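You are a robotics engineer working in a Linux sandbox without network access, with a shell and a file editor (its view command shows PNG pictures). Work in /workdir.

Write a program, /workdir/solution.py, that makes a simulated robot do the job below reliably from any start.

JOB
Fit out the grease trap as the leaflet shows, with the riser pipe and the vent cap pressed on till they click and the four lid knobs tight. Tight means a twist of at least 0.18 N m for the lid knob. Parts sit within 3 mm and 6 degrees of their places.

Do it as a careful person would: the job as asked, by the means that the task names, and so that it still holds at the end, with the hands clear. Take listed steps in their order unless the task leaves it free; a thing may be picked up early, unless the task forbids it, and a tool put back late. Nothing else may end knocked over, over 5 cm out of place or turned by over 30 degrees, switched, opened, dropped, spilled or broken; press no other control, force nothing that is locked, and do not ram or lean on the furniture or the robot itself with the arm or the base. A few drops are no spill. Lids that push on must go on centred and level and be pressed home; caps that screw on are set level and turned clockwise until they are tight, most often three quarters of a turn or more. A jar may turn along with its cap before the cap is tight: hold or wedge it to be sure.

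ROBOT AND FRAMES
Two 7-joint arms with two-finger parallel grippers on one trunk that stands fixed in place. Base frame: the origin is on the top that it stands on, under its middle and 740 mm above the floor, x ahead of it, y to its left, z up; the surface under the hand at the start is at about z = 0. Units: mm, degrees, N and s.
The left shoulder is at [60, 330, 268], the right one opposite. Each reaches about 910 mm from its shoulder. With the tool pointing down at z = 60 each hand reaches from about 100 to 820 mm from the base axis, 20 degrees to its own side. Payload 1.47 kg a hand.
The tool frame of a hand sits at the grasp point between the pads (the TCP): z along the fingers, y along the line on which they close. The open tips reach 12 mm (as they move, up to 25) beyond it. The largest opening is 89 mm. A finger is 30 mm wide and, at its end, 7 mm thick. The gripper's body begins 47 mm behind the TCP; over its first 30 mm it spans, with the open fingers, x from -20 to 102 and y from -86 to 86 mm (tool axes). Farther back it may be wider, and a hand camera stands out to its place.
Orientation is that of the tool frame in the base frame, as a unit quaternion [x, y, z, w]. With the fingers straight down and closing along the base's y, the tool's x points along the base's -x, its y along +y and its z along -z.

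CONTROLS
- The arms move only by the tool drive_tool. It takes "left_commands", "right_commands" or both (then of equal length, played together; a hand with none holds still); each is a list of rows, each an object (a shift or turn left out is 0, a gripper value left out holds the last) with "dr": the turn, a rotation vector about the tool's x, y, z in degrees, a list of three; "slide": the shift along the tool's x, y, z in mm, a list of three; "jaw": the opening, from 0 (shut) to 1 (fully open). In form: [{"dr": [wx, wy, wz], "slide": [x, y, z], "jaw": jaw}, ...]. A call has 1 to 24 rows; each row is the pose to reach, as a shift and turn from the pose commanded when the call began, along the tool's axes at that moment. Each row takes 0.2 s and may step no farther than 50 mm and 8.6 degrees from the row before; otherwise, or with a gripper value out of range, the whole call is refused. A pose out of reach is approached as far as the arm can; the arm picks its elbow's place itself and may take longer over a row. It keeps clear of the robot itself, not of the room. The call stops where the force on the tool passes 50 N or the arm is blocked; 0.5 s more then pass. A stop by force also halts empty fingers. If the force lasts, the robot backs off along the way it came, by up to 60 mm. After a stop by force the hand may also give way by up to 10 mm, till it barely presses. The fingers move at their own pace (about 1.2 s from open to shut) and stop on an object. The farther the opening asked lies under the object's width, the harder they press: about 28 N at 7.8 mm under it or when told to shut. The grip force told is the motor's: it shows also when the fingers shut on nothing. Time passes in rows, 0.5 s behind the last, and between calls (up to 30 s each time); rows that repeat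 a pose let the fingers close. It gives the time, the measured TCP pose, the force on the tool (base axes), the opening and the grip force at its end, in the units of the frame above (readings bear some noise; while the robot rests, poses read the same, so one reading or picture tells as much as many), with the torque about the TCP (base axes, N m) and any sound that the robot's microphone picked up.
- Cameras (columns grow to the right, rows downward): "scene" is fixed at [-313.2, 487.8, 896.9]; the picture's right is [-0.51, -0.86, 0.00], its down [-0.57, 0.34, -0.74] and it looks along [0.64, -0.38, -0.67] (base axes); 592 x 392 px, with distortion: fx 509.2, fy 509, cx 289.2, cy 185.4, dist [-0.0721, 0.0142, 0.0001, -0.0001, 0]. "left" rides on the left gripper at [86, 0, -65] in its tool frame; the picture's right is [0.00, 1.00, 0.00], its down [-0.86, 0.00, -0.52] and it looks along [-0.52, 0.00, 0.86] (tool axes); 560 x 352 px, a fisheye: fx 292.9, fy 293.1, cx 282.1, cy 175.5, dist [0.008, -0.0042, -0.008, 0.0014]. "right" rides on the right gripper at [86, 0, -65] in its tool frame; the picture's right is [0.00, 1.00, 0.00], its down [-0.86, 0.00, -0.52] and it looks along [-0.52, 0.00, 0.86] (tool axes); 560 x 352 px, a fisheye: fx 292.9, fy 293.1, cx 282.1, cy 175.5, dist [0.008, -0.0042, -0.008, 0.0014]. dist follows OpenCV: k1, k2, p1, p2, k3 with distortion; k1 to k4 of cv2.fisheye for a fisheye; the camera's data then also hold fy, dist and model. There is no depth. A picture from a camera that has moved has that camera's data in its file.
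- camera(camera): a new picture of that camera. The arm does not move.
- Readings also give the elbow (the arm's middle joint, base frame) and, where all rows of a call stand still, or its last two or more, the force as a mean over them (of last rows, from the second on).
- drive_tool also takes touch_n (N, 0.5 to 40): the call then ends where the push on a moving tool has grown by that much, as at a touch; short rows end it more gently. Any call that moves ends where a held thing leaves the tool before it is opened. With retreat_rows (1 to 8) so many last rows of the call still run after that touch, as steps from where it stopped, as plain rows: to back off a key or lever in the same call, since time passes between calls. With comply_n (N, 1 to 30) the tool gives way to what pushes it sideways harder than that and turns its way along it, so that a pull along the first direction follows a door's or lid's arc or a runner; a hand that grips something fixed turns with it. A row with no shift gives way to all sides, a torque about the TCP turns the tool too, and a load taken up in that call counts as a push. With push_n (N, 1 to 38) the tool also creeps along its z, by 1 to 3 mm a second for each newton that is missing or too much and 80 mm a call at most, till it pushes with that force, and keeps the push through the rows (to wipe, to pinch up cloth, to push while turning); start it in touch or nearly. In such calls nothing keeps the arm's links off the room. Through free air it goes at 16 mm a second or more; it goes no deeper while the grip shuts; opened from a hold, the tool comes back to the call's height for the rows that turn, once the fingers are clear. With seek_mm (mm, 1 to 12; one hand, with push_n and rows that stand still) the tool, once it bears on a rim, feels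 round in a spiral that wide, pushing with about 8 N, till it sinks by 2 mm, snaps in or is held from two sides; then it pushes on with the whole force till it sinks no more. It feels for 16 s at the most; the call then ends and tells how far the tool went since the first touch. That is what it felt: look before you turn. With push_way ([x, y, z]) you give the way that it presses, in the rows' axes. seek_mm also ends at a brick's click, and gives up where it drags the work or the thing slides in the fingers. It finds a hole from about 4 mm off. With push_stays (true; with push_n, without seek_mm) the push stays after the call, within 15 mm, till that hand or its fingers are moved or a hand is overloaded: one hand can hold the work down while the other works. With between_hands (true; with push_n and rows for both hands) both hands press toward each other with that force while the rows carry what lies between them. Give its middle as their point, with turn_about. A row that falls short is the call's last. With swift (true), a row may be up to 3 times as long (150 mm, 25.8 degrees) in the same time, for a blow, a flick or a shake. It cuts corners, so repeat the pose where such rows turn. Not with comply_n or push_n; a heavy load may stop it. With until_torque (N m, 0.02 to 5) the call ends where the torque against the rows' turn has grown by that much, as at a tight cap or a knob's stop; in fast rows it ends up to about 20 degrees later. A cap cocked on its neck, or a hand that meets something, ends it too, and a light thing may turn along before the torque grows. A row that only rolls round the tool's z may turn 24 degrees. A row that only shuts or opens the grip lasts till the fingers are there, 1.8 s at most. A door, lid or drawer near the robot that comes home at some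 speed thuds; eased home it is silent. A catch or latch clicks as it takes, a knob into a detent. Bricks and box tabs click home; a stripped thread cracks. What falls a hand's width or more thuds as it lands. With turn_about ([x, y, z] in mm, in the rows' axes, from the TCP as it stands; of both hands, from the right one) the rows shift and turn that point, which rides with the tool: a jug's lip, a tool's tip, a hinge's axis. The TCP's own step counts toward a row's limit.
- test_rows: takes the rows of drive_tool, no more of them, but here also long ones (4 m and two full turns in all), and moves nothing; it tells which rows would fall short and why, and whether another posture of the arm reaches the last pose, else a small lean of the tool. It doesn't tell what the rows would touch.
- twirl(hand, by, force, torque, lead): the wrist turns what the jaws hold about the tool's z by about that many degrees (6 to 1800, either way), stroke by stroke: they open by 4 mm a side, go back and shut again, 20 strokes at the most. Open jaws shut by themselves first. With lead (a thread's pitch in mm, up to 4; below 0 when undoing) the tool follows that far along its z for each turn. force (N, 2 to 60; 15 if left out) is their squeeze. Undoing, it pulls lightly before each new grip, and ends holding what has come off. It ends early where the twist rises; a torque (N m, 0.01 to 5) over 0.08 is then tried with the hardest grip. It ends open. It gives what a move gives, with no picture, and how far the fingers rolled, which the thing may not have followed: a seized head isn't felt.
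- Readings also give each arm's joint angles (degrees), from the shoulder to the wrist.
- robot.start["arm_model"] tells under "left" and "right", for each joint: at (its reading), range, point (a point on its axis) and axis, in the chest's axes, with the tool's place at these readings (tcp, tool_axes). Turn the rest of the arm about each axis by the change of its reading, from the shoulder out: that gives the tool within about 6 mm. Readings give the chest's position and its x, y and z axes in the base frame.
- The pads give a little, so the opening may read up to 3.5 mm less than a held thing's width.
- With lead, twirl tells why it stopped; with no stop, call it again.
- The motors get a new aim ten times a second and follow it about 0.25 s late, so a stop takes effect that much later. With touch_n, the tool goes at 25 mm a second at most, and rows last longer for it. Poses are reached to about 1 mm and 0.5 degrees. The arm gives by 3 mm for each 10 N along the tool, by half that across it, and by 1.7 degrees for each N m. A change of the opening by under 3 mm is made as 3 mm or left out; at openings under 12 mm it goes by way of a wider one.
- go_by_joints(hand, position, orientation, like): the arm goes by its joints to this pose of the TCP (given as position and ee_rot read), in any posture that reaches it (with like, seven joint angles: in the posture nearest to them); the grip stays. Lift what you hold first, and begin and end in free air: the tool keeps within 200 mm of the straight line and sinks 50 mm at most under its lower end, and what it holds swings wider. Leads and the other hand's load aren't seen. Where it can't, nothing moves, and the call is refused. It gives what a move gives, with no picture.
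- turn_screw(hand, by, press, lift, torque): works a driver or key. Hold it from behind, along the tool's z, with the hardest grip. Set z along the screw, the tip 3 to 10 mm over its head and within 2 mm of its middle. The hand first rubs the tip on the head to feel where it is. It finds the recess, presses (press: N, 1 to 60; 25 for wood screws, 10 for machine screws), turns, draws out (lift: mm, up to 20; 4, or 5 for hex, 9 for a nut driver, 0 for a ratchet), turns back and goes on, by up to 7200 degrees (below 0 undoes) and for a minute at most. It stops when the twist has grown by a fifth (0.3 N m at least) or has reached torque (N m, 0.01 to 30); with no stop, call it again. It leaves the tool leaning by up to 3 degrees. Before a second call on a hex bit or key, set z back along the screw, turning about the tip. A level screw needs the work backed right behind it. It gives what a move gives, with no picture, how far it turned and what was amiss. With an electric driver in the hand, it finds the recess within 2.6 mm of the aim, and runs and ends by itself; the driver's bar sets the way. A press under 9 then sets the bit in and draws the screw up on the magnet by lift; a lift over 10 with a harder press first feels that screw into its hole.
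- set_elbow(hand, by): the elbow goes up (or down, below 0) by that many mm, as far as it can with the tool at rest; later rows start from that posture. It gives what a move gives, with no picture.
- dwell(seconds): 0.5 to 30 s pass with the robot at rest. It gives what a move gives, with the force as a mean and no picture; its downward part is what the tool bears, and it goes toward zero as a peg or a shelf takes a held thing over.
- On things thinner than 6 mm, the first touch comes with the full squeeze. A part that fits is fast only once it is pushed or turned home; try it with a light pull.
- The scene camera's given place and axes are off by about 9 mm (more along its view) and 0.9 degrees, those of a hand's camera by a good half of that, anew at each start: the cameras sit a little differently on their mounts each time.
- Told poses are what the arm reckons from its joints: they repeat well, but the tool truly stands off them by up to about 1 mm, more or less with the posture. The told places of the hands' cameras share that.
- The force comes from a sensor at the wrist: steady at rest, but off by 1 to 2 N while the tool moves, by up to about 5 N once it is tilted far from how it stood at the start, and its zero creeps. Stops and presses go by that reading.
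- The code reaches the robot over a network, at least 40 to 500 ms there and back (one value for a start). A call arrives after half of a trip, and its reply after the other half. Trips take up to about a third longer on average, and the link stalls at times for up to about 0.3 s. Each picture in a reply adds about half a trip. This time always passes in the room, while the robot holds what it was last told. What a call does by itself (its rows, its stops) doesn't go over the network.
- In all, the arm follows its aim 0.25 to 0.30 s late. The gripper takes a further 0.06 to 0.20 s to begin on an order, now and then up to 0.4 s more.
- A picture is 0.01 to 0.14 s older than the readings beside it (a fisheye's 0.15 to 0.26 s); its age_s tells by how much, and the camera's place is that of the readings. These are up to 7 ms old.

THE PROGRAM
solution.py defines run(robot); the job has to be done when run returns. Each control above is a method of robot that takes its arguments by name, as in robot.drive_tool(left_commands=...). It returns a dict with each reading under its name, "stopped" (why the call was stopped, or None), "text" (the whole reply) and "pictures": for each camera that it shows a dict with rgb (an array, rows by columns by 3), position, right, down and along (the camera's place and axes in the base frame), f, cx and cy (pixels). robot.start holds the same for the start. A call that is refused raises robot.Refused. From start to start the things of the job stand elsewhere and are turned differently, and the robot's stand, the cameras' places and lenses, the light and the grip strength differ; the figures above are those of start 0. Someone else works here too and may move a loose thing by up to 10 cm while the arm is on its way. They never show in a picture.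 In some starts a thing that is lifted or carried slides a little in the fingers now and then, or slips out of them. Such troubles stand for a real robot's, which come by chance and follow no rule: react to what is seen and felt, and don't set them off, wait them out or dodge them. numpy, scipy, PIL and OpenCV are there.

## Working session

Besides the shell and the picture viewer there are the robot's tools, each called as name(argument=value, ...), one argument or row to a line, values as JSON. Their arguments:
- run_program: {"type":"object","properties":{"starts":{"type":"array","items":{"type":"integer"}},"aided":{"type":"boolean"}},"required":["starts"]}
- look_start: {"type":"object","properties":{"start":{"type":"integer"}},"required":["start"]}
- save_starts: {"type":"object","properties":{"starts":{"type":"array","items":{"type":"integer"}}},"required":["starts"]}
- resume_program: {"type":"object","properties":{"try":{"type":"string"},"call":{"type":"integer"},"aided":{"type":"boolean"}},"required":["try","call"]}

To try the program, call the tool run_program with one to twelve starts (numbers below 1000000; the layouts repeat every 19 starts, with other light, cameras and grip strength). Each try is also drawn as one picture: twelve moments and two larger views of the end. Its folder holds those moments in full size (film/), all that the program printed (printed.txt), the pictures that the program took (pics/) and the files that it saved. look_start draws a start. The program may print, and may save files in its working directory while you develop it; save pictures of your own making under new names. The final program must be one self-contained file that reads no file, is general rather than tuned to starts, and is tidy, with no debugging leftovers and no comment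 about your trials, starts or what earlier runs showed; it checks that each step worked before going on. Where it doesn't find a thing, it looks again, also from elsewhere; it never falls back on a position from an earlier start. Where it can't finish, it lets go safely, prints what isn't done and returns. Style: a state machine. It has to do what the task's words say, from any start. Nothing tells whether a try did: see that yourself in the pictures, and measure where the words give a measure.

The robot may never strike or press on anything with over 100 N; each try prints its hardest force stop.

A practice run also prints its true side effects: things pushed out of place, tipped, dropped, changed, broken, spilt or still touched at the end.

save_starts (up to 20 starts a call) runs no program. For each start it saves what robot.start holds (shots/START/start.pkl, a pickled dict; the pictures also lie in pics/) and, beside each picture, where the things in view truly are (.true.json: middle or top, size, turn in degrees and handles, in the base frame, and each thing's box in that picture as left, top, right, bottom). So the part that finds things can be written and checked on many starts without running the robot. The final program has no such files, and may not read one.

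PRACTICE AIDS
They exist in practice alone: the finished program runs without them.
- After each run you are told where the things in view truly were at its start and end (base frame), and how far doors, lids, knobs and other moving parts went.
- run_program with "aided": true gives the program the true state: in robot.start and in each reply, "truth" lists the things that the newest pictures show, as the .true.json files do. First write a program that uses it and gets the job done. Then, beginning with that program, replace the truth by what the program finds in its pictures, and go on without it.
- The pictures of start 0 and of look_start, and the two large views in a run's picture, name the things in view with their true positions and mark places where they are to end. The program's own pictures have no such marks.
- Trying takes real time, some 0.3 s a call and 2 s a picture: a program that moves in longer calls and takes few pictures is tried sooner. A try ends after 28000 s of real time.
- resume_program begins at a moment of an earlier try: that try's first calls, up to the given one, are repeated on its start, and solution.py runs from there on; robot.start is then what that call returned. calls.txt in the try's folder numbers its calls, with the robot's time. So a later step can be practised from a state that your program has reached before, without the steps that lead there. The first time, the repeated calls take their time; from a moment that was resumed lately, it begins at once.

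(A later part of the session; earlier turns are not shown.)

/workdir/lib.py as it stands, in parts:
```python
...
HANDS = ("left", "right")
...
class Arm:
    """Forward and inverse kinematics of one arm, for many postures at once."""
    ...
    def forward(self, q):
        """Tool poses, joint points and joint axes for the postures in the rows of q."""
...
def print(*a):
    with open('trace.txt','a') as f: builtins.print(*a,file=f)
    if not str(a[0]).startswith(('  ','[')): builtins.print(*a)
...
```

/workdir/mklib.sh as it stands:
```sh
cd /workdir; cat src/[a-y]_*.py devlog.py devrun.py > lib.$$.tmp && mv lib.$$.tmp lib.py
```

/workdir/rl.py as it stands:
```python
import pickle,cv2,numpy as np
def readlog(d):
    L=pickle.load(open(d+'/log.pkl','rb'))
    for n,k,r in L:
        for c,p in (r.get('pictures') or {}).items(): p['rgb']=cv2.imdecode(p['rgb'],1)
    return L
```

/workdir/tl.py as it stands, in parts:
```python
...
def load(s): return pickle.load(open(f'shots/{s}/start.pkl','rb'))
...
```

```bash
cd /workdir; cat q1.py pics.py; cat dv2.py | head -60; for s in 134 135 141; do echo == $s; grep -n -A22 "DROPPED lid" runs/045_start$s/trace.txt | cut -c1-200; done
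```

```text
import pickle,sys,numpy as np
L=pickle.load(open(f'runs/{sys.argv[1]}/log.pkl','rb')); a,b=int(sys.argv[2]),int(sys.argv[3])
import os
base=int(open(f'runs/{sys.argv[1]}/base.txt').read()) if os.path.exists(f'runs/{sys.argv[1]}/base.txt') else 0
L=[x for x in L if x[0]!='note']
for i,(n,k,r) in enumerate(L):
    i+=base
    if a<=i<=b:
        h=k.get('hand') or k.get('camera') or ('left' if 'left_commands' in k else 'right')
        kk={x:v for x,v in k.items() if x not in('left_commands','right_commands','like','orientation','position','hand','push_way')}
        rows=k.get(h+'_commands')
        if rows: kk['rows']=(len(rows),{x:np.round(v,1).tolist() for x,v in rows[-1].items()})
        if 'position' in k: kk['to']=np.round(k['position']).tolist()
        if 'refused' in r: print(i,n,h,kk,'REFUSED',r['refused'][:260]); continue
        extra=[l for l in r['text'].split('\n') if not l.startswith(('left_','right_','chest','time_s'))]
        print(i,n,h,kk,'t',r.get('time_s'),r.get(h+'_position'),np.round(r.get(h+'_joint angles',0)).tolist(),'F',r.get(h+'_ft_force'),'op',r.get(h+'_opening'),' | '.join(extra)[:230])
print([ (i+base,r['heard']) for i,(n,k,r) in enumerate(L) if r.get('heard')])
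import sys,cv2,numpy as np,os
from rl import readlog
d=sys.argv[1]; L=[x for x in readlog('runs/'+d) if x[0]!='note']
base=int(open(f'runs/{d}/base.txt').read()) if os.path.exists(f'runs/{d}/base.txt') else 0
a,b=int(sys.argv[2]),int(sys.argv[3]); ims=[]
for i,(n,k,r) in enumerate(L):
    if a<=i+base<=b and n=='camera':
        im=list(r['pictures'].values())[0]['rgb'][...,::-1].copy(); cv2.putText(im,str(i+base),(5,20),0,0.6,(0,255,255),2); ims.append(im)
ims=ims[:6]
if len(ims)%2: ims.append(0*ims[0])
cv2.imwrite('v.png',np.vstack([np.hstack(ims[i:i+2]) for i in range(0,len(ims),2)]))
from dv import *
import lib
def runviews(d):
    """views of a full run, keyed by call number, with the calibrated cameras and checkpoints"""
    L=readlog(d); first=pickle.load(open(d+'/first.pkl','rb')); cams={h:Camera(first['pictures'][h]) for h in HANDS}
    cps={k:pickle.loads(v) for k,v in pickle.load(open(d+'/cps.pkl','rb')).items()}
    for h,v in zip(HANDS,cps[max(cps)]['hands']): cams[h].mount,cams[h].gains=v['mount'],v['gains']
    V={}; i=int(open(d+'/base.txt').read()) if os.path.exists(d+'/base.txt') else 0; R={}
    for n,k,r in L:
        if n not in('start','note'): i+=1
        R[i]=(n,k,r)
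        if 'left_position' in r: last=r
        if n=='camera' and k['camera'] in HANDS:
            h=k['camera']; v=View(cams[h],r['pictures'][h]['rgb'],tool_of(last,h),last[h+'_opening']); v.hand=h; v.truth=r.get('truth'); V[i]=v
    return V,cps,R,first
class Fake:
    Refused=ZeroDivisionError
    def __init__(s,start): s.start=start
def jobat(first,cps,call):
    job=Job(Fake(first)); lib._restore(job,cps[max(k for k in cps if k<=call)]); return job
def lab(v,t,z=1):
    im=cv2.resize(v.rgb[...,::-1],None,fx=z,fy=z,interpolation=cv2.INTER_CUBIC); cv2.putText(im,str(t),(4,16),0,0.55,(0,255,255),2); return im
== 134
246:DROPPED lid share 1.00 [335. 240. 224.]
247-Setback in INSERT: dropped on purpose
248-[578 t1188 cpu215] RECOVER lid
249-Setback in RECOVER: the lid slipped out of the fingers
250-[578 t1188 cpu215] RECOVER lid
251-[578 t1188 cpu215] LOCATE lid
252-   584 inspect tank [(0.22, 0.25), (0.16, 0.26)] at [334.5 239.1  67. ] t0.0 err [-0.5 -0.9  0. ] true t0 dyaw -180.0
253-   594 inspect tank [(0.23, 0.26), (0.16, 0.27)] at [334.3 241.   67. ] t0.0 err [-0.7  1.   0. ] true t0 dyaw 179.9
254-   657 inspect tank [(0.25, 0.29), (0.17, 0.29)] at [334.2 240.2  67. ] t0.0 err [-0.8  0.2 -0. ] true t0 dyaw 179.9
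255-   720 inspect tank [(0.22, 0.26), (0.16, 0.26)] at [334.3 240.6  67. ] t0.0 err [-0.7  0.6 -0. ] true t0 dyaw -180.0
256-Setback in LOCATE: the tank is nowhere to be seen
257-[720 t1427 cpu238] RECOVER lid
258-[720 t1427 cpu238] LOCATE lid
259-   783 inspect tank [(0.25, 0.29), (0.17, 0.29)] at [334.2 240.2  67. ] t0.0 err [-0.8  0.2 -0. ] true t0 dyaw -179.9
260-   846 inspect tank [(0.23, 0.26), (0.16, 0.26)] at [333.8 240.2  67. ] t0.0 err [-1.2  0.2  0. ] true t0 dyaw 179.7
261-Setback in LOCATE: the tank is nowhere to be seen
262-[846 t1633 cpu255] RECOVER lid
263-[846 t1633 cpu255] LOCATE lid
264-   909 inspect tank [(0.25, 0.29), (0.17, 0.29)] at [334.3 240.2  67. ] t0.0 err [-0.7  0.2  0. ] true t0 dyaw -180.0
265-   972 inspect tank [(0.22, 0.26), (0.15, 0.26)] at [334.  240.3  67. ] t0.0 err [-1.   0.3 -0. ] true t0 dyaw -180.0
266-Setback in LOCATE: the tank is nowhere to be seen
267-[972 t1839 cpu270] FINISH lid
268-GAVE UP lid [([335.0, 240.0, 138.0], -90.0, 0)]
== 135
239:DROPPED lid share 0.83 [ 259. -153.  226.]
240-Setback in INSERT: dropped on purpose
241-[535 t1191 cpu329] RECOVER lid
242-Setback in RECOVER: the lid slipped out of the fingers
243-[535 t1191 cpu329] RECOVER lid
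244-[535 t1191 cpu329] LOCATE lid
245-   541 inspect tank [(0.06, 0.1), (0.16, 0.3)] at [ 284.9 -210.3   67. ] t0.0 err [-0.1 -0.3  0. ] true t0 dyaw -0.1
246-   551 inspect tank [(0.12, 0.19), (0.16, 0.29)] at [ 285.  -210.2   67. ] t0.0 err [-0.  -0.2  0. ] true t0 dyaw -0.0
247-Setback in LOCATE: the tank is nowhere to be seen
248-[653 t1396 cpu346] RECOVER lid
249-[653 t1396 cpu346] LOCATE lid
250-Setback in LOCATE: the tank is nowhere to be seen
251-[755 t1570 cpu355] RECOVER lid
252-[755 t1570 cpu355] LOCATE lid
253-Setback in LOCATE: the tank is nowhere to be seen
254-[857 t1743 cpu365] FINISH lid
255-GAVE UP lid [([308.0, -245.0, 149.0], -133.0, 4)]
256-[857 t1743 cpu365] CHOOSE lid
257-DONE lid [([308.0, -245.0, 149.0], -133.0, 4)] setbacks 11 plans 1
258-[857 t1743 cpu365] LOCATE knob
259-Setback in LOCATE: the tank is nowhere to be seen
260-[959 t1913 cpu374] RECOVER knob
261-[959 t1913 cpu374] LOCATE knob
== 141
270:DROPPED lid share 0.71 [ 339. -130.  224.]
271-Setback in INSERT: dropped on purpose
272-[524 t1310 cpu401] RECOVER lid
273-Setback in RECOVER: the lid slipped out of the fingers
274-[524 t1310 cpu401] RECOVER lid
275-[524 t1310 cpu401] LOCATE lid
276-   530 inspect tank [(0.05, 0.08), (0.2, 0.4)] at [ 335.  -160.5   67. ] t0.0 err [ 0.  -0.5  0. ] true t0 dyaw 0.0
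277-   530 way tank (2.8, (6.8)) at [ 335.  -160.5   67. ] t0.0 err [ 0.  -0.5  0. ] true t0 dyaw 0.0
278-   540 inspect lid [(0.05, 0.12), (0.01, 0.04), (0.1, 0.19), (0.07, 0.14)] at [ 335.  -160.3  137.5] t0.0 err [-27.   61.7 -11.5] true t5 dyaw -25.2
279-Setback in LOCATE: the lid is nowhere to be seen
280-[643 t1507 cpu419] RECOVER lid
281-[643 t1507 cpu419] LOCATE lid
282-   649 inspect tank [(0.21, 0.38), (0.2, 0.39)] at [ 335.2 -160.5   67. ] t0.0 err [ 0.2 -0.5  0. ] true t0 dyaw 179.8
283-   649 way tank (0.0, (4.0)) at [ 335.2 -160.5   67. ] t0.0 err [ 0.2 -0.5  0. ] true t0 dyaw -0.2
284-Setback in LOCATE: the lid is nowhere to be seen
285-[751 t1691 cpu433] RECOVER lid
286-[751 t1691 cpu433] LOCATE lid
287-   757 inspect tank [(0.21, 0.39), (0.2, 0.4)] at [ 335.2 -161.    67. ] t0.0 err [ 0.2 -1.   0. ] true t0 dyaw 179.8
288-   757 way tank (0.0, (4.0)) at [ 335.2 -161.    67. ] t0.0 err [ 0.2 -1.   0. ] true t0 dyaw -0.2
289-Setback in LOCATE: the lid is nowhere to be seen
290-[859 t1871 cpu448] FINISH lid
291-GAVE UP lid [([362.0, -222.0, 149.0], -65.0, 5)]
292-[859 t1871 cpu448] CHOOSE lid
```

```bash
cd /workdir; for f in $(grep -l "slipped out" runs/*/printed.txt); do if ! grep -q DROPPED $f; then echo "$f: $(grep -h 'slipped out' $f | sed 's/Setback in //; s/ slipped out of the fingers//' | tr '\n' ';')"; fi; done; ls runs | wc -l
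```

```text
runs/019_start23/printed.txt: SET_DOWN: the riser;
runs/023_start65/printed.txt: SET_DOWN: the riser;PICK: the riser;
runs/023_start72/printed.txt: RECOVER: the riser;
runs/023_start75/printed.txt: RECOVER: the riser;
runs/023_start80/printed.txt: RECOVER: the outlet baffle;
runs/024_start69/printed.txt: the riser;
runs/025_start69/printed.txt: the inlet baffle;
runs/026_start69/printed.txt: the inlet baffle;
runs/027_start69/printed.txt: the basket;
runs/036_start110/printed.txt: SET_DOWN: the riser;
runs/036_start112/printed.txt: RECOVER: the riser;RECOVER: the inlet baffle;
runs/041_start108/printed.txt: RECOVER: the cap;
runs/042_start119/printed.txt: PICK: the knob;
runs/042_start122/printed.txt: PICK: the lid;PICK: the knob;
runs/042_start128/printed.txt: PICK: the knob;
114
```

```bash
cd /workdir; cat devrun.py devlog.py rl.py; cat dv.py; ls runs/045_start135 runs/045_start135/pics | head -30
```

```text
import os, time, traceback, builtins
def print(*a):
    with open('trace.txt','a') as f: builtins.print(*a,file=f)
    if not str(a[0]).startswith(('  ','[')): builtins.print(*a)
_G = {}
NM = {'grease trap tank':'tank','inlet baffle':'inlet baffle','outlet baffle':'outlet baffle','strainer basket':'basket','trap lid':'lid','riser pipe':'riser','lid knob':'knob','vent cap':'cap','leaflet':'leaflet'}
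def _last(key):
    for n,k,r in reversed(_G['robot']._log):
        if r.get(key) is not None: return r[key]
def trace(tag, who, info='', T=None):
    rb=_G.get('robot')
    if rb is None: return
    calls=_G.get('base',0)+sum(1 for n,k,r in rb._log if n not in('start','note'))
    if tag=='state':
        print('[%d t%.0f cpu%.0f] %s %s'%(calls,_last('time_s'),time.process_time(),who.state.name,who.thing.name if who.thing else ''))
        if _G.get('save',True):
            hs=[who]+who.hands
            for h in hs: h.robot=None
            _G.setdefault('cps',{})[calls]=_pickle.dumps(_plain(who))
            for h in hs: h.robot=rb
        if who.state.name==_G.get('stop'): who.state=State.FINISH
        return
    if tag=='plan':
        p=who; print('   plan',p.thing.name,p.hand.name,'lean',p.grip.lean,'w',p.grip.width,'cost %.1f (%.1f %.1f)'%(p.cost,p.pick.cost,p.place.cost),'op',p.pick.opening,p.place.opening,'seat+%d'%p.release if p.seat is not None else 'spot',p.goal[:3,3].round(),'tilt %d'%tilt(p.goal)); return
    extra=''
    if tag in('twirl','twist'):
        yaw=lambda:[(t['yaw'],t['centre'][2]) for t in (_last('truth') or []) if 'knob' in t['name'] and np.linalg.norm(who.tool[:2,3]-t['centre'][:2])<15]
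        extra=str(yaw())
        if tag=='twist':
            if not _G.get('probe'): return
            who.open_to(0); ms=[]
            for k in range(8):
                who.drive([{'dr':[0,0,0.75]},{'dr':[0,0,1.5]}]); ms.append(round(who.moment[2],2))
            extra+=' %s mean %.2f then %s'%(ms,np.mean(ms[2:]),yaw())
    if T is not None:
        name=who.name.replace('closed ',''); C=apply(T,MODELS[name].middle); extra='at %s t%.1f'%(C.round(1),tilt(T))
        tr=[t for t in (_last('truth') or []) if NM.get(t['name'])==name]
        if tr:
            t=min(tr,key=lambda t:np.linalg.norm(C-t['centre'])); extra+=' err %s true t%s'%((C-t['centre']).round(1),t['tilt'])
            if name not in ROUND_PARTS: extra+=' dyaw %.1f'%wrap(bearing(T)-t['yaw'],180 if name not in('tank','lid') else 360)
    print('   %d'%calls,tag,who.name,str(info).replace('np.float64',''),extra)
def _plain(job):
    sc=job.scene; idx=lambda t: None if t not in sc.things else sc.things.index(t)
    tr=job.transfer
    return dict(things=[dict(vars(t),model=t.name) for t in sc.things],scene={k:v for k,v in vars(sc).items() if k in('table','bare')},
        solids={k:[(s.frame,s.half,s.round) for s in getattr(sc,k)] for k in('boards','racks','clutter')},
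        hands=[dict({k:v for k,v in vars(h).items() if k not in('robot','arm','camera','load')},load=idx(h.load),mount=h.camera.mount,gains=h.camera.gains) for h in job.hands],
        job={k:v for k,v in vars(job).items() if isinstance(v,(int,float,str,bool))},state=job.state.name,thing=idx(job.thing),surveys=job.eyes.surveys,
        transfer=tr and dict(thing=idx(tr.thing),hand=job.hands.index(tr.hand),grip=vars(tr.grip),pick=vars(tr.pick),place=vars(tr.place),seat=tr.seat,release=tr.release))
def _restore(job,d):
    sc=job.scene; th=lambda i: None if i is None else sc.things[i]
    sc.things=sc.things[:len(d['things'])]
    for t,v in zip(sc.things,d['things']): vars(t).update({k:x for k,x in v.items() if k!='clicked'},model=MODELS[v['model']])
    vars(sc).update(d['scene']); vars(sc).update({k:[Solid(*s) for s in v] for k,v in d['solids'].items()})
    for h,v in zip(job.hands,d['hands']):
        v=dict(v); h.camera.mount,h.camera.gains=v.pop('mount'),v.pop('gains'); vars(h).update(v,load=th(v['load']))
    vars(job).update(d['job']); job.state=State[d['state']]; job.thing=th(d['thing']); job.eyes.surveys=d['surveys']; t=d['transfer']
    job.transfer=t and Transfer(th(t.get('thing',d['thing'])),job.hands[t['hand']],Grip(**t['grip']),Reach(**t['pick']),Reach(**t['place']),t['seat'],t.get('release',0))
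def run(robot):
    np.set_printoptions(suppress=True,precision=2,linewidth=170)
    rb=_G['robot']=Logged(robot); cfg=eval(open('/workdir/cfg.txt').read()); _G.update(cfg)
    if cfg.get('resumes'): cfg['resume']=min(cfg['resumes'],key=lambda r:np.abs(np.array(r[2])-[robot.start['time_s'],*robot.start['right_position'],*robot.start['left_position']]).sum())[:2]
    try:
        if cfg.get('resume'):
            d,call=cfg['resume']; _G['base']=call; first=_pickle.load(open(f'/workdir/runs/{d}/first.pkl','rb')); rb.start=first
            open('base.txt','w').write(str(call))
            _G['cps']={k:v for k,v in _pickle.load(open(f'/workdir/runs/{d}/cps.pkl','rb')).items() if k<=call}
        _pickle.dump(rb.start,open('first.pkl','wb'))
        job=Job(rb)
        if cfg.get('resume'): _restore(job,_pickle.loads(_G['cps'][call]))
        if cfg.get('hook'): exec(open('/workdir/'+cfg['hook']).read(),dict(globals(),job=job,rb=rb))
        else: job.run()
    except Exception: traceback.print_exc(); print(traceback.format_exc())
    finally:
        rb.save(); _pickle.dump(_G.get('cps',{}),open('cps.pkl','wb'))
import pickle as _pickle
class Logged:
    def __init__(s,robot):
        s._r=robot; s.start=robot.start; s.Refused=robot.Refused; s._log=[('start',{},robot.start)]
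    def __getattr__(s,name):
        f=getattr(s._r,name)
        def call(**kw):
            try: r=f(**kw)
            except s._r.Refused as e:
                s._log.append((name,kw,{'refused':str(e)})); raise
            s._log.append((name,kw,r)); return r
        return call
    def note(s,tag,**kw): s._log.append(('note',dict(tag=tag,**kw),{}))
    def save(s):
        out=[]
        for n,k,r in s._log:
            r=dict(r)
            if r.get('pictures'):
                r['pictures']={c:dict(p,rgb=cv2.imencode('.png',p['rgb'])[1]) for c,p in r['pictures'].items()}
            out.append((n,k,r))
        _pickle.dump(out,open('log.pkl','wb'))
import pickle,cv2,numpy as np
def readlog(d):
    L=pickle.load(open(d+'/log.pkl','rb'))
    for n,k,r in L:
        for c,p in (r.get('pictures') or {}).items(): p['rgb']=cv2.imdecode(p['rgb'],1)
    return L
import os; os.system('sh /workdir/mklib.sh')
from lib import *
from rl import readlog
import builtins,lib; print=lib.print=builtins.print
import pickle,time,sys
np.set_printoptions(suppress=True,precision=2,linewidth=170)
def tool_of(r,h): return pose(r[h+'_position'],Rotation.from_quat(r[h+'_ee_rot']).as_matrix())
def dataset(d,cal=True):
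    L=readlog(d); cams={h:Camera(L[0][2]['pictures'][h]) for h in HANDS}; V=[]; note={}; truth=None
    for n,k,r in L:
        if 'left_position' in r: last=r
        if n=='note':
            note=k
            if k['tag']=='truth': truth=k['things']
        if n=='camera' and k['camera'] in HANDS:
            h=k['camera']; v=View(cams[h],r['pictures'][h]['rgb'],tool_of(last,h),last[h+'_opening']); v.hand=h; v.note=note; v.tag=note.get('tag'); v.truth=r.get('truth'); V.append(v)
    if cal:
        f=d+'/cal.pkl'
        if not os.path.exists(f):
            for h in HANDS: calibrate(cams[h],[v for v in V if v.hand==h and v.tag=='survey'])
            pickle.dump({h:(c.mount,c.gains) for h,c in cams.items()},open(f,'wb'))
        for h,(m,g) in pickle.load(open(f,'rb')).items(): cams[h].mount,cams[h].gains=m,g
    return V,cams,truth,L
def six(T): return np.r_[T[:3,3],rotvec(T)]
DS=[f'runs/007_start{s}' for s in [0,1,3,4,5,6,7,10,13,17]]
def rect(v,T,ra,rb,res,grid=20,gain=1):
    # plane z=0 of T
    A,B=np.meshgrid(np.arange(ra[0],ra[1],res*np.sign(ra[1]-ra[0])),np.arange(rb[0],rb[1],res*np.sign(rb[1]-rb[0])))
    uv=v.project(apply(T,np.stack([A,B,0*A],-1))).astype(np.float32)
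    im=cv2.remap(v.rgb,uv,None,cv2.INTER_CUBIC)[...,::-1].copy()
    im=(255*(im/255.)**(1/gain)).astype(np.uint8); ov=im.copy()
    for x in range(-1000,1000,grid):
        i=np.argmin(abs(A[0]-x))
        if abs(A[0,i]-x)<res: cv2.line(ov,(i,0),(i,9999),(255,255,0),1); cv2.putText(im,str(x),(i+1,10),0,0.33,(0,0,255),1)
        i=np.argmin(abs(B[:,0]-x))
        if abs(B[i,0]-x)<res: cv2.line(ov,(0,i),(9999,i),(255,255,0),1); cv2.putText(im,str(x),(0,i-1),0,0.33,(0,0,255),1)
    return cv2.addWeighted(im,0.8,ov,0.2,0)
def grid(ims,c,name='v.png'):
    h=max(i.shape[0] for i in ims); w=max(i.shape[1] for i in ims)
    ims=[np.pad(i,((0,h-i.shape[0]),(0,w-i.shape[1]),(0,0))) for i in ims]
    while len(ims)%c: ims.append(ims[0]*0)
    cv2.imwrite('/workdir/'+name,np.vstack([np.hstack(ims[k:k+c]) for k in range(0,len(ims),c)]))
def draw(v,items,zoom=3,size=None,centre=None,gain=1.0):
    P=[v.project(apply(T,m.outline(T,v)[:,:3])) for m,T in items]
    A=np.vstack(P) if P else np.zeros((0,2))
    if centre is None: centre=(A.min(0)+A.max(0))/2 if len(A) else np.array([280,176])
    if size is None: size=(np.ptp(A,axis=0)+16) if len(A) else (100,100)
    size=np.array(size,float)*np.ones(2); o=np.array(centre)-size/2
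    im=cv2.warpAffine(v.rgb[...,::-1],np.array([[zoom,0,-o[0]*zoom],[0,zoom,-o[1]*zoom]]),tuple((size*zoom).astype(int)),flags=cv2.INTER_CUBIC)
    im=(255*(im/255.)**(1/gain)).astype(np.uint8)
    for k,p in enumerate(P):
        for x,y in (p-o)*zoom: cv2.circle(im,(int(x*16),int(y*16)),12,[(255,0,255),(0,255,0),(255,255,0)][k%3],-1,cv2.LINE_AA,4)
    return im
def fitdims(make,p,T,views,freedom,reaches=(4,3,2,2,1.5),sig=3.0):
    # make(params)->Model ; joint fit of dims and pose (world-frame twist about T origin)
    names=list(p); x=np.r_[[p[n] for n in names],np.zeros(6)].astype(float); x0=x.copy(); n=len(names)
    P=lambda x: pose(T[:3,3])@twist(x[n:])@pose(rotation=T[:3,:3])
    def alledges(x,v):
        m=make(**dict(zip(names,x))); eye=apply(inv(P(x)),v.eye[:3,3])
        return placed(P(x),np.vstack([m.edges]+[flanks(b,eye,1e9) if 0 else np.vstack([flanks(b,eye,b.half[2]*2/8.01)]) for b in m.barrels])),m
    for reach in reaches:
        data=[]
        for v in views:
            E,m=alledges(x,v); seen=v.sees(E[:,:3])
            for s in moved(m.solids,P(x)): seen&=~s.hides(E[:,:3],v.eye[:3,3],-0.45)
            if seen.sum()>5: data.append((v,seen,*search_edges(v,v.tones,E[seen],reach)))
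        def res(x): return np.concatenate([np.sum((v.project(alledges(x,v)[0][seen,:3])-f)*nn,1)*np.sqrt(s) for v,seen,f,nn,s in data]+[(x-x0)[:n]/sig,x[n:]/(np.array(freedom)+1e-4)/3])
        r=least_squares(res,x,loss='soft_l1',f_scale=0.3,max_nfev=6); x=r.x
    print({a:round(float(b),2) for a,b in zip(names,x)},'pose',P(x)[:3,3],rotvec(P(x)),'res',np.median(abs(r.fun)).round(2))
    return make(**dict(zip(names,x))),P(x)
def L(a,b,n): 
    return line(a,b,np.linalg.norm(np.subtract(a,b))/(n+.01))
def RC(x,y,z,n,m,x0=0):
    c=[(x0-x,-y,z),(x0+x,-y,z),(x0+x,y,z),(x0-x,y,z)]
    return np.vstack([L(c[i-1],c[i],n if i%2 else m) for i in range(4)])
def WF(x,y,z0,z1,n,m,k):
    return np.vstack([RC(x,y,z0,n,m),RC(x,y,z1,n,m)]+[L((a*x,b*y,z0),(a*x,b*y,z1),k) for a in(-1,1) for b in (-1,1)])
NM={'grease trap tank':'tank','inlet baffle':'inlet baffle','outlet baffle':'outlet baffle','strainer basket':'basket','trap lid':'lid','riser pipe':'riser','lid knob':'knob','vent cap':'cap','leaflet':'leaflet'}
runs/045_start135:
first.pkl
pics
printed.txt
solution.py
trace.txt

runs/045_start135/pics:
000_left.json
000_left.png
000_right.json
000_right.png
000_scene.json
000_scene.png
006_left.json
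006_left.png
010_left.json
010_left.png
014_left.json
014_left.png
017_left.json
017_left.png
021_left.json
021_left.png
025_left.json
025_left.png
029_left.json
029_left.png
033_left.json
033_left.png
```

```bash
cd /workdir; cat src/c_arm* | sed -n 1,105p; cat sim1.py sim2.py; ls runs/045_start135/pics | grep -c true; cat runs/045_start135/pics/006_left.json | head -c 900
```

```text
# ---------------------------------------------------------------------------
# Arm kinematics
# ---------------------------------------------------------------------------

# Out to the side, with the shoulder's housing turned away from the work.
REST = np.array([-150.0, 15, 60, 75, 10, 95, 0])


class Arm:
    """Forward and inverse kinematics of one arm, for many postures at once."""

    JOINT_MARGIN = np.array([5, 5, 5, 7, 3, 5, 8])

    def __init__(self, start, hand):
        model = start["arm_model"][hand]
        chest = pose(start["chest position"], np.array(start["chest axes"]).T)
        self.side = 1 if hand == "left" else -1
        self.reference = np.array(model["at"])
        self.low, self.high = np.array(model["range"]).T
        self.points = apply(chest, model["point"])
        self.axes = unit(np.array(model["axis"]) @ chest[:3, :3].T)
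        self.tool = chest @ pose(model["tcp"], Rotation.from_matrix(np.array(model["tool_axes"]).T).as_matrix())
        self.shoulder = self.points[0]
        self.cross = np.array([np.cross(np.eye(3), axis) for axis in self.axes])
        self.rest_pose = self.forward(REST)[0][0]

    def forward(self, q):
        """Tool poses, joint points and joint axes for the postures in the rows of q."""
        q = np.atleast_2d(q)
        angle = np.radians(q - self.reference)[..., None, None]
        steps = np.eye(3) + np.sin(angle) * self.cross + (1 - np.cos(angle)) * (self.cross @ self.cross)
        R, t = np.tile(np.eye(3), (len(q), 1, 1)), np.zeros((len(q), 3))
        points, axes = np.empty((len(q), 7, 3)), np.empty((len(q), 7, 3))
        for j in range(7):
            points[:, j], axes[:, j] = R @ self.points[j] + t, R @ self.axes[j]
            R = R @ steps[:, j]
            t = points[:, j] - R @ self.points[j]
        T = np.tile(np.eye(4), (len(q), 1, 1))
        T[:, :3, :3], T[:, :3, 3] = R, t
        return T @ self.tool, points, axes

    def solve(self, goal, seeds, rounds=40):
        """The postures for goal that the seeds lead to; the upper arm's roll stays as seeded."""
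        q = np.array(np.atleast_2d(seeds), float)
        for _ in range(rounds):
            T, points, axes = self.forward(q)
            spin = Rotation.from_matrix(goal[:3, :3] @ T[:, :3, :3].transpose(0, 2, 1)).as_rotvec()
            error = np.hstack([goal[:3, 3] - T[:, :3, 3], 300 * spin])
            if np.abs(error).max() < 0.2:
                break
            J = np.concatenate([np.cross(axes, T[:, None, :3, 3] - points), 300 * axes], axis=2)
            J[:, 2] = 0
            step = np.degrees(J @ np.linalg.solve(J.transpose(0, 2, 1) @ J + 100 * np.eye(6), error[..., None]))[..., 0]
            q += step / np.maximum(1, np.abs(step).max(axis=1, keepdims=True) / 30)
        return q, np.abs(error).max(axis=1) < 1

    def allowed(self, q):
        """Within the joints' ranges, and with the wrist not flipped over."""
        inside = (q > self.low + self.JOINT_MARGIN) & (q < self.high - self.JOINT_MARGIN)
        return np.all(inside, axis=-1) & (np.abs(q[..., 4]) < 118) & (q[..., 5] > -45)

    def postures(self, goal):
        """Elbow-up postures that reach goal, the most relaxed first."""
        wrist = goal[:3, 3] - 246 * goal[:3, 2] - self.shoulder
        base = -self.side * heading(wrist)
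        seeds = [[base - roll, -10, roll, 120, twist5, twist6, 0]
                 for roll in (0, -30, 30, -60, 60) for twist5, twist6 in ((0, 65), (80, 40), (-80, 40), (0, -20))]
        q, reached = self.solve(goal, seeds)
        q = wrap(q[reached])
        q = q[self.allowed(q)]
        found = []
        for candidate in sorted(q, key=self.strain):
            if all(np.abs(candidate - other).max() > 5 for other in found):
                found.append(candidate)
        return found

    def legs(self, start, goal):
        """Splits a move by the joints until the tool stays near a straight line on each part."""
        path = self.forward(np.linspace(start, goal, 9))[0][:, :3, 3]
        bulge = np.linalg.norm(path - np.linspace(path[0], path[-1], 9), axis=1).max()
        if bulge < 130 and path[:, 2].min() > min(path[0, 2], path[-1, 2]) - 30:
            return [goal]
        middle = (start + goal) / 2
        return self.legs(start, middle) + self.legs(middle, goal)

    def waypoints(self, start, goal):
        """Postures with the hand held higher, between and beside two others."""
        found = [start + share * (goal - start) + (swing, -rise, 0, bend, 0, rise - bend, 0) for share, swing, rise, bend
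                 in itertools.product((0.25, 0.5, 0.75), (0, -20, 20), (4, 10, 18), (0, -20, 20))]
        for share, swing, (shoulder, elbow) in itertools.product(
                (0, 0.25, 0.5, 0.75, 1), (0, -25, 25), ((-25, 115), (-10, 95), (-35, 130), (5, 70), (-20, 90))):
            q = start + share * (goal - start)
            found.append([q[0] + swing + q[2], shoulder, 0, elbow, 0, 180 - shoulder - elbow, q[6]])
            if abs(q[4]) > 30:
                found.append([q[0] + swing, shoulder, q[2], elbow, *q[4:]])
        found = np.array(found)
        return found[self.allowed(found)]

    @staticmethod
    def strain(q):
        """How far a posture is from an easy one: turned back, stretched, folded, or with the wrist near a stop."""
        return (max(0, q[0] - 85) / 4 + abs(q[2]) / 35 + max(0, 55 - q[3]) / 10 + max(0, q[3] - 158) / 4 + abs(q[4]) / 90
                + max(0, 20 - abs(q[5])) / 8 + max(0, abs(q[6]) - 140) / 20)
from sim0 import *
FIRST=[0]
def play(sc,hands,P,th0,maxn=12):
    out=[]
    for k in range(maxn):
        t0=time.time(); p=P.next_transfer(th0); th=th0
        if not p:
            th=P.in_the_way(th0,P.next_transfer); p=th and P.aside(th,th0); out+=['CLEAR '+th.name] if th else []
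        if not p and tilt(th0.pose)>10:
            n=P.nudge(th0)
            if n: out.append('DRAG %s'%n[2][:2].round()); ax=unit(th0.pose[:3,2]*(1,1,0)); w=n[2] if th0.name not in ROUND_PARTS or abs(th0.pose[2,2])>.3 else (n[2]+ax*(ax@n[2]))/2; th0.pose=pose(w)@th0.pose; continue
            th=P.in_the_way(th0,P.nudge); p=th and P.aside(th,th0); out.append('CLEAR2 %s'%(th and th.name))
        if not p: return out+['NO PLAN %.0fs'%(time.time()-t0)]
        t1=time.time()
        for a in hands: a.parked=a is not p.hand; a.joints=REST
        p.hand.load,p.hand.load_pose,p.hand.joints,p.hand.opening=th,inv(p.grip.tool),p.pick.posture,p.grip.width
        r=next(P.routes(p.hand,p.place.posture),None)
        if r:
            qs=np.vstack([np.linspace(a,b,12) for a,b in zip([p.pick.posture,*r],r)]); top=(p.hand.arm.forward(qs)[0]@p.hand.load_pose)[:,2,3].max()
        p.hand.load=None; p.hand.opening=FULL_OPENING
        out.append('%s l%d w%d c%.0f %s top%s %.0f+%.0fs'%(p.hand.name[0],p.grip.lean,p.grip.width,p.cost,'seat+%d'%p.release if p.seat is not None else '%s t%d'%(p.goal[:2,3].round(),tilt(p.goal)),'%d/%d'%(top,len(r)) if r else 'NOROUTE',t1-t0,time.time()-t1))
        th.pose=p.goal
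        if FIRST[0] and th is th0: break
        if p.seat is not None: break
    return out
if __name__=='__main__':
  for s in map(int,sys.argv[1:]):
    for flip in (0,1):
        sc,hands,P=make(s,flip); th=sc.named('riser')[0]
        if th.pose is not None: print(s,flip,th.centre[:2].round(),' | '.join(play(sc,hands,P,th)))
from sim1 import *
from dv2 import jobat
def real(d,name,state='PLAN'):
    d='runs/'+d; first=pickle.load(open(d+'/first.pkl','rb')); cps={k:pickle.loads(v) for k,v in pickle.load(open(d+'/cps.pkl','rb')).items()}
    k=[k for k,c in sorted(cps.items()) if c['thing'] is not None and c['things'][c['thing']]['model']==name and c['state'] in('PLAN','PICK')][0]
    job=jobat(first,cps,k); job.planner.refused.clear()
    for h in job.hands: h.joints=REST; h.parked=True
    return job.scene,job.hands,job.planner
if __name__=='__main__':
  name=sys.argv[1].replace('_',' '); kind=sys.argv[2]
  for s in map(int,sys.argv[3:]):
    rng=np.random.default_rng(s)
    for k in range(2):
        sc,hands,P=real('023_start%d'%s,name); th=sc.named(name)[0]; home=th.centre
        for _ in range(999):
            p=home+rng.random()*(sc.tank.centre-home)+rng.normal(0,50,3); 
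            rest=th.part.rests[-1][0] if kind=='flat' else turn(y=rng.choice([20,30,45,60]))
            T=flat(p[0],p[1],sc.ground(p),rng.uniform(0,360))@rest
            if kind!='flat': T=raised(T,sc.ground(p)-apply(T,th.model.skin)[:,2].min())
            if clearance(apply(T,th.model.skin),sc.solids([th]))>0 and clearance(apply(T,th.model.skin),sc.boards)>-1: break
        g=plane_grid(0,CELL)[sc.table]
        th.pose=T; print(s,(g[:,1].min()-sc.tank.pose[1,3]).round(),(g[:,1].max()-sc.tank.pose[1,3]).round(),th.centre.round(),'yaw %d t%d'%(bearing(T),tilt(T)),' | '.join(play(sc,hands,P,th)))
0
{"position": [300.6, 33.9, 445.3], "right": [-1.0, 0.0031, -0.0003], "down": [0.0025, 0.8577, 0.5141], "along": [0.0019, 0.5141, -0.8577], "f": 292.9, "cx": 282.1, "cy": 175.5, "fy": 293.1, "dist": [0.008, -0.0042, -0.008, 0.0014], "model": "fisheye", "age_s": 0.248}
```

```bash
cd /workdir; sh mklib.sh; cat > t70.py <<'E'
import pickle,glob,sys
from lib import *
import builtins; print=builtins.print
np.set_printoptions(suppress=True,precision=0,linewidth=170)
for d in sorted(glob.glob('runs/042_start*')):
    L=[x for x in pickle.load(open(d+'/log.pkl','rb')) if x[0]!='note']; first=L[0][2]; arms={h:Arm(first,h) for h in HANDS}
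    out=[]; last=first
    for i,(n,k,r) in enumerate(L):
        if n=='go_by_joints' and 'refused' not in r:
            h=k['hand']
            if last[h+'_grasp_force']>10 and last[h+'_opening']>5:
                a,b=np.array(last[h+'_joint angles']),np.array(r[h+'_joint angles']); T=arms[h].forward(np.linspace(a,b,30))[0][:,:3,3]
                ln=np.linalg.norm(np.diff(T,axis=0),axis=1).sum(); st=np.linalg.norm(T[0]-T[-1])
                out.append('%d:%.0fs/%d/%d%s'%(last[h+'_opening'],r['time_s']-last['time_s'],st,ln,'!' if T[:,0].max()>560 or T[:,0].min()<100 or abs(T[:,1]).max()>560 else ''))
        if 'left_position' in r: last=r
    print(d[-3:],' '.join(out))
E
python3 t70.py
```

```text
115 37:3s/92/158! 35:2s/333/344! 35:2s/297/307 11:4s/365/385! 11:7s/412/438! 11:2s/203/207 11:6s/349/367 27:3s/275/291! 26:3s/397/423 25:2s/468/504! 26:4s/353/367! 26:4s/277/287 26:6s/168/171 29:2s/423/460!
116 40:6s/98/98 51:1s/6/8 37:2s/101/102 37:3s/51/52 37:2s/48/48 36:4s/332/352 11:2s/367/385 11:5s/414/446 11:2s/206/208 11:5s/378/413! 26:7s/459/485! 28:2s/375/386 28:2s/285/293 27:6s/222/230 27:2s/347/367 29:3s/381/412
117 40:5s/131/132 37:6s/13/37 37:6s/361/381 11:2s/368/383 12:2s/414/438 11:6s/397/434 11:6s/348/369 26:7s/240/252 27:7s/444/480 27:7s/338/350 28:2s/295/303 29:7s/354/373
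118 39:3s/186/186 37:5s/16/25! 37:3s/394/403 37:2s/137/139 11:3s/364/382 11:5s/413/444 11:2s/205/207 11:2s/322/344 26:2s/430/451! 26:2s/369/380 26:2s/294/303 26:7s/73/74 28:2s/225/227! 28:2s/218/227 29:6s/396/434
119 36:2s/99/108 36:2s/96/103 37:4s/327/348 11:3s/365/383 12:5s/414/446 11:2s/206/208 12:5s/382/421! 27:3s/171/172! 27:3s/179/181 26:2s/395/408 26:2s/299/308 27:6s/171/174 20:2s/109/110 25:2s/281/297 25:3s/203/214 29:7s/400/438
122 52:1s/35/41 37:4s/18/24 35:2s/316/332 11:2s/364/379 12:3s/411/434 11:6s/224/226 11:4s/333/351 26:2s/17/17! 26:2s/19/19! 27:2s/2/2! 27:2s/4/5! 26:4s/199/203! 26:2s/298/304 26:2s/189/208 26:2s/278/288 26:2s/383/401 27:2s/321/330 27:2s/389/400 29:3s/366/389
123 37:5s/28/36 36:3s/570/640 11:3s/363/378 12:3s/413/436 11:2s/205/207 11:5s/333/352 27:3s/559/607 25:2s/324/329! 26:7s/114/115 28:2s/338/352 29:3s/396/421
125 37:4s/68/69 37:3s/129/134 36:2s/331/351 11:3s/366/391 12:5s/412/443 11:2s/206/207 11:3s/347/368 27:7s/423/441 27:7s/609/674 28:7s/459/481 28:2s/322/327 29:2s/360/382
126 37:5s/121/121 36:2s/264/274 12:4s/439/465 12:4s/413/434 12:5s/5/6 11:7s/305/313 11:7s/333/351 25:2s/312/344 26:6s/86/86 28:6s/258/263 27:2s/318/329 27:2s/392/405 29:7s/343/364
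128 37:2s/48/68 37:2s/84/96 35:3s/346/363 11:4s/369/386 11:4s/415/437 11:4s/248/253 11:2s/370/397 27:2s/280/300 27:2s/439/468 26:4s/342/350 28:2s/627/683 26:4s/95/99 29:3s/397/428
129 35:5s/55/94 35:7s/327/345 11:3s/366/381 11:3s/413/437 11:2s/169/170 11:4s/335/354 27:6s/312/318! 25:3s/525/566 28:7s/434/460 25:3s/302/313 25:2s/398/413 29:2s/400/426
130 35:4s/188/224 35:4s/77/82 36:6s/440/484 11:2s/367/386 12:5s/414/445 11:2s/206/208 11:2s/349/380 27:2s/424/444 28:6s/67/67 27:3s/309/321 27:3s/390/404 28:7s/300/311 29:7s/375/406
```

```bash
cd /workdir; sed -n 1,135p src/d_view*; cat src/e_fit*
```

```text
# ---------------------------------------------------------------------------
# Hand cameras and their pictures
# ---------------------------------------------------------------------------

WOOD = np.array([1.125, 1.0, 0.845])         # the table's colour under white light


class Camera:
    """A fisheye on a gripper; its mount and colour balance are refined by calibrate()."""

    def __init__(self, picture):
        self.focal = np.array([picture["f"], picture["fy"]])
        self.centre = np.array([picture["cx"], picture["cy"]])
        self.series = np.r_[np.asarray(picture["dist"])[::-1], 1.0]
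        self.size = np.array(picture["rgb"].shape[1::-1])
        self.mount = NOMINAL_MOUNT
        self.gains = np.ones(3)

    def pixels(self, points):
        radius = np.hypot(points[..., 0], points[..., 1]) + 1e-9
        angle = np.arctan2(radius, points[..., 2])
        bent = angle * np.polyval(self.series, np.minimum(angle, 1.3) ** 2)
        return self.centre + self.focal * points[..., :2] * (bent / radius)[..., None]

    def rays(self, pixels):
        xy = (pixels - self.centre) / self.focal
        angle = bent = np.linalg.norm(xy, axis=-1, keepdims=True) + 1e-9
        for _ in range(4):
            angle = bent / np.polyval(self.series, angle ** 2)
        return np.concatenate([xy * np.sin(angle) / bent, np.cos(angle)], axis=-1)

    def covers(self, pixels, border=3):
        inside = np.all((pixels > border) & (pixels < self.size - 1 - border), axis=-1)
        return inside & (np.linalg.norm((pixels - self.centre) / self.focal, axis=-1) < 1.02)


def sample(image, pixels):
    shape = pixels.shape[:-1]
    grid = pixels.reshape(-1, shape[-1], 2).astype(np.float32)
    values = cv2.remap(image, grid, None, cv2.INTER_LINEAR, borderMode=cv2.BORDER_REPLICATE)
    return values.reshape(shape + image.shape[2:])


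class View:
    """One picture, with the tool pose and opening it was taken at."""

    def __init__(self, camera, rgb, tool, opening, load=()):
        self.camera, self.rgb, self.tool, self.opening = camera, rgb, tool, opening
        self.gripper = moved(fingers(opening) + PALM[:1] + list(load), tool)

    @property
    def eye(self):
        return self.tool @ self.camera.mount

    def project(self, points):
        return self.camera.pixels(apply(inv(self.eye), points))

    def on_plane(self, pixels, z):
        eye = self.eye
        way = self.camera.rays(np.asarray(pixels, float)) @ eye[:3, :3].T
        return eye[:3, 3] + way * (z - eye[2, 3]) / way[..., 2:]

    def sees(self, points, solids=(), grow=1.5):
        """Which points are in the picture and hidden neither by the gripper nor by the solids."""
        seen = self.camera.covers(self.project(points))
        for solid in [*self.gripper, *solids]:
            seen[seen] = ~solid.hides(points[seen], self.eye[:3, 3], grow)
        return seen

    def clear_pixels(self, solids=(), z=0.0):
        """A mask of the pixels in which neither the gripper nor the solids hide the plane at height z."""
        grid = np.stack(np.meshgrid(*(np.arange(1, n, 3) for n in self.camera.size)), axis=-1).astype(float)
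        eye = self.eye
        way = self.camera.rays(grid) @ eye[:3, :3].T
        far = eye[:3, 3] + way * (z - eye[2, 3]) / np.minimum(way[..., 2:], -0.1)
        clear = self.camera.covers(grid)
        for solid in [*self.gripper, *solids]:
            clear[clear] = ~solid.hides(far[clear], eye[:3, 3], 2.5)
        return cv2.resize(clear.astype(np.float32), tuple(self.camera.size))

    @cached_property
    def tones(self):
        """The picture in logarithms of balanced colour."""
        smooth = cv2.GaussianBlur(self.rgb.astype(np.float32), (0, 0), 0.7)
        return np.log(smooth * self.camera.gains.astype(np.float32) + 12)

    def share(self, colour):
        """How far each pixel has the named colour, from 0 to 1."""
        level = self.tones[..., 1]
        red, yellow = self.tones[..., 0] - level, level - self.tones[..., 2]
        plain = ramp(red, -0.15, -0.08) * ramp(yellow, -0.25, -0.15)
        return {
            "red": lambda: ramp(red, 0.35, 0.6) * ramp(yellow, 0.35, 0.2),
            "orange": lambda: ramp(red, 0.4, 0.55) * ramp(yellow, 0.25, 0.4),
            "yellow": lambda: ramp(yellow, 0.45, 0.65) * ramp(red, 0.55, 0.4),
            "green": lambda: ramp(red, -0.08, -0.15) * ramp(yellow, -0.08, 0),
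            "blue": lambda: ramp(yellow, -0.15, -0.3),
            "wood": lambda: ramp(red + yellow, 0.1, 0.17) * ramp(red, 0.4, 0.3) * ramp(yellow, 0.6, 0.45),
            "paper": lambda: ramp(red + yellow, 0.22, 0.14) * plain,
            "grey": lambda: ramp(red + yellow, 0.16, 0.08) * plain,
            "dark": lambda: ramp(cv2.blur(level, (41, 41)) - level, 0.15, 0.5),
            "black": lambda: plain * ramp(yellow, 0.6, 0.4) * np.maximum(
                ramp(np.percentile(level[::4, ::4], 70) - level, 0.25, 0.8), 0.8 * ramp(red + yellow, 0.16, 0.08)),
        }[colour]().astype(np.float32)


def plane_grid(z, step, x=(-80, 720), y=(-960, 960)):
    X, Y = np.meshgrid(np.arange(*x, step), np.arange(*y, step), indexing="ij")
    return np.stack([X, Y, np.full(X.shape, z)], axis=-1).astype(float)


def search_edges(view, tones, edges, reach):
    """Looks across each predicted edge for the nearest strong one.

    Gives the pixels found, the normals, and a strength from 0 to 1."""
    pixels = view.project(edges[:, :3])
    along = unit(view.project(edges[:, :3] + 0.5 * edges[:, 3:]) - pixels)
    normal = along[:, ::-1] * (-1, 1)
    offsets = np.arange(-reach - 1.5, reach + 1.51, 0.5)
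    across = pixels[:, None] + offsets[:, None] * normal[:, None]
    profile = sum(sample(tones, across + side * along[:, None]) for side in (-1.2, 0, 1.2)) / 3
    change = profile[:, 4:] - profile[:, :-4]
    grey = change.mean(axis=-1)
    slope = np.sqrt(grey ** 2 + 1.5 * ((change - grey[..., None]) ** 2).sum(axis=-1))
    peak = (slope[:, 1:-1] >= slope[:, :-2]) & (slope[:, 1:-1] > slope[:, 2:])
    strength = slope[:, 1:-1] ** 2 / (slope[:, 1:-1] ** 2 + 0.12 ** 2)
    best = np.argmax(peak * strength * np.exp(-(offsets[3:-3] / reach) ** 2), axis=1)
    rows = np.arange(len(edges))
    a, b, c = (slope[rows, best + k] for k in range(3))
    offset = offsets[3:-3][best] + 0.25 * np.clip((a - c) / np.minimum(a - 2 * b + c, -1e-6), -1, 1)
    return pixels + offset[:, None] * normal, normal, (peak * strength)[rows, best]




# ---------------------------------------------------------------------------
# Fitting a model's edges to pictures
# ---------------------------------------------------------------------------

@dataclass
class Model:
    """A thing in its own frame: origin in the middle of its foot, z up."""
    name: str
    solids: list
    edges: np.ndarray
    barrels: list = field(default_factory=list)     # cylinders whose flanks count as edges
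    marks: list = field(default_factory=list)       # pairs of points and a colour that tell its ends apart
    painted: int = None                             # how many of the solids bear its colour, if not all

    @cached_property
    def skin(self):
        return skin(self.solids, 12)

    @cached_property
    def middle(self):
        return (self.skin.min(axis=0) + self.skin.max(axis=0)) / 2

    @cached_property
    def radius(self):
        return np.linalg.norm(self.skin - self.middle, axis=1).max()

    @cached_property
    def paint(self):
        """Points just under its coloured surface."""
        points = skin(self.solids[:self.painted], 6 if self.painted else 12)
        return points + 0.15 * ((points.min(axis=0) + points.max(axis=0)) / 2 - points)

    def edges_toward(self, eye):
        """The edges that the model itself doesn't hide from eye, all in its own frame."""
        edges = np.vstack([self.edges] + [flanks(barrel, eye) for barrel in self.barrels])
        for solid in self.solids:
            edges = edges[~solid.hides(edges[:, :3], eye, -0.45)]
        return edges

    def outline(self, T, view, others=()):
        """The edges that view shows of the model at T, in the model's frame."""
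        edges = self.edges_toward(apply(inv(T), view.eye[:3, 3]))
        return edges[view.sees(apply(T, edges[:, :3]), others)]


def placed(T, edges):
    return np.hstack([apply(T, edges[:, :3]), edges[:, 3:] @ T[:3, :3].T])


# How far a fit may move a pose: shifts in mm, then turns in degrees.
SLIDE = np.array([20, 20, 0, 0, 0, 0])
SLIGHTLY = np.array([1, 1, 0, 0, 0, 1])
PLANAR = np.array([20, 20, 0, 0, 0, 20])
FREE = np.array([20, 20, 10, 5, 5, 20])
TUMBLING = np.array([20, 20, 20, 15, 15, 20])


def fit_pose(model, T, views, freedom, reaches=(6, 4, 2.5, 2), others=(), axes=np.eye(3)):
    """Moves the model from T onto the edges in the views.

    Gives the pose and its support, the share of its visible edges that the pictures bear out."""
    free = np.asarray(freedom) > 0
    stiffness = np.diag(1 / np.asarray(freedom, float)[free] ** 2)
    tones = [view.tones for view in views]
    total, support = np.zeros(6), 0.0
    for reach in reaches:
        centre = apply(T, model.middle)
        rows, misses, strengths = [], [], []
        for view, tone in zip(views, tones):
            edges = placed(T, model.outline(T, view, others))
            if len(edges) < 8:
                continue
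            found, normal, strength = search_edges(view, tone, edges, reach)
            pixels = view.project(edges[:, :3])
            slope = np.stack([np.sum((view.project(edges[:, :3] + step) - pixels) * normal, axis=1)
                              for step in np.eye(3)], axis=1)
            rows.append(np.hstack([slope @ axes, np.radians(np.cross(edges[:, :3] - centre, slope)) @ axes]))
            misses.append(np.sum((found - pixels) * normal, axis=1))
            strengths.append(strength)
        if not rows:
            return T, 0.0
        J, miss, strength = np.vstack(rows)[:, free], np.concatenate(misses), np.concatenate(strengths)
        step = np.zeros(free.sum())
        for scale in np.geomspace(reach, reach / 3, 5):
            weight = strength / (1 + ((miss - J @ step) / scale) ** 2) ** 2
            step = np.linalg.solve((J.T * weight) @ J + stiffness, (J.T * weight) @ miss - stiffness @ total[free])
        support = float(np.mean(strength * np.exp(-((miss - J @ step) / 1.2) ** 2)))
        six = np.zeros(6)
        six[free] = step
        total += six
        frame = pose(centre, axes)
        T = frame @ twist(six) @ inv(frame) @ T
    return T, support
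```

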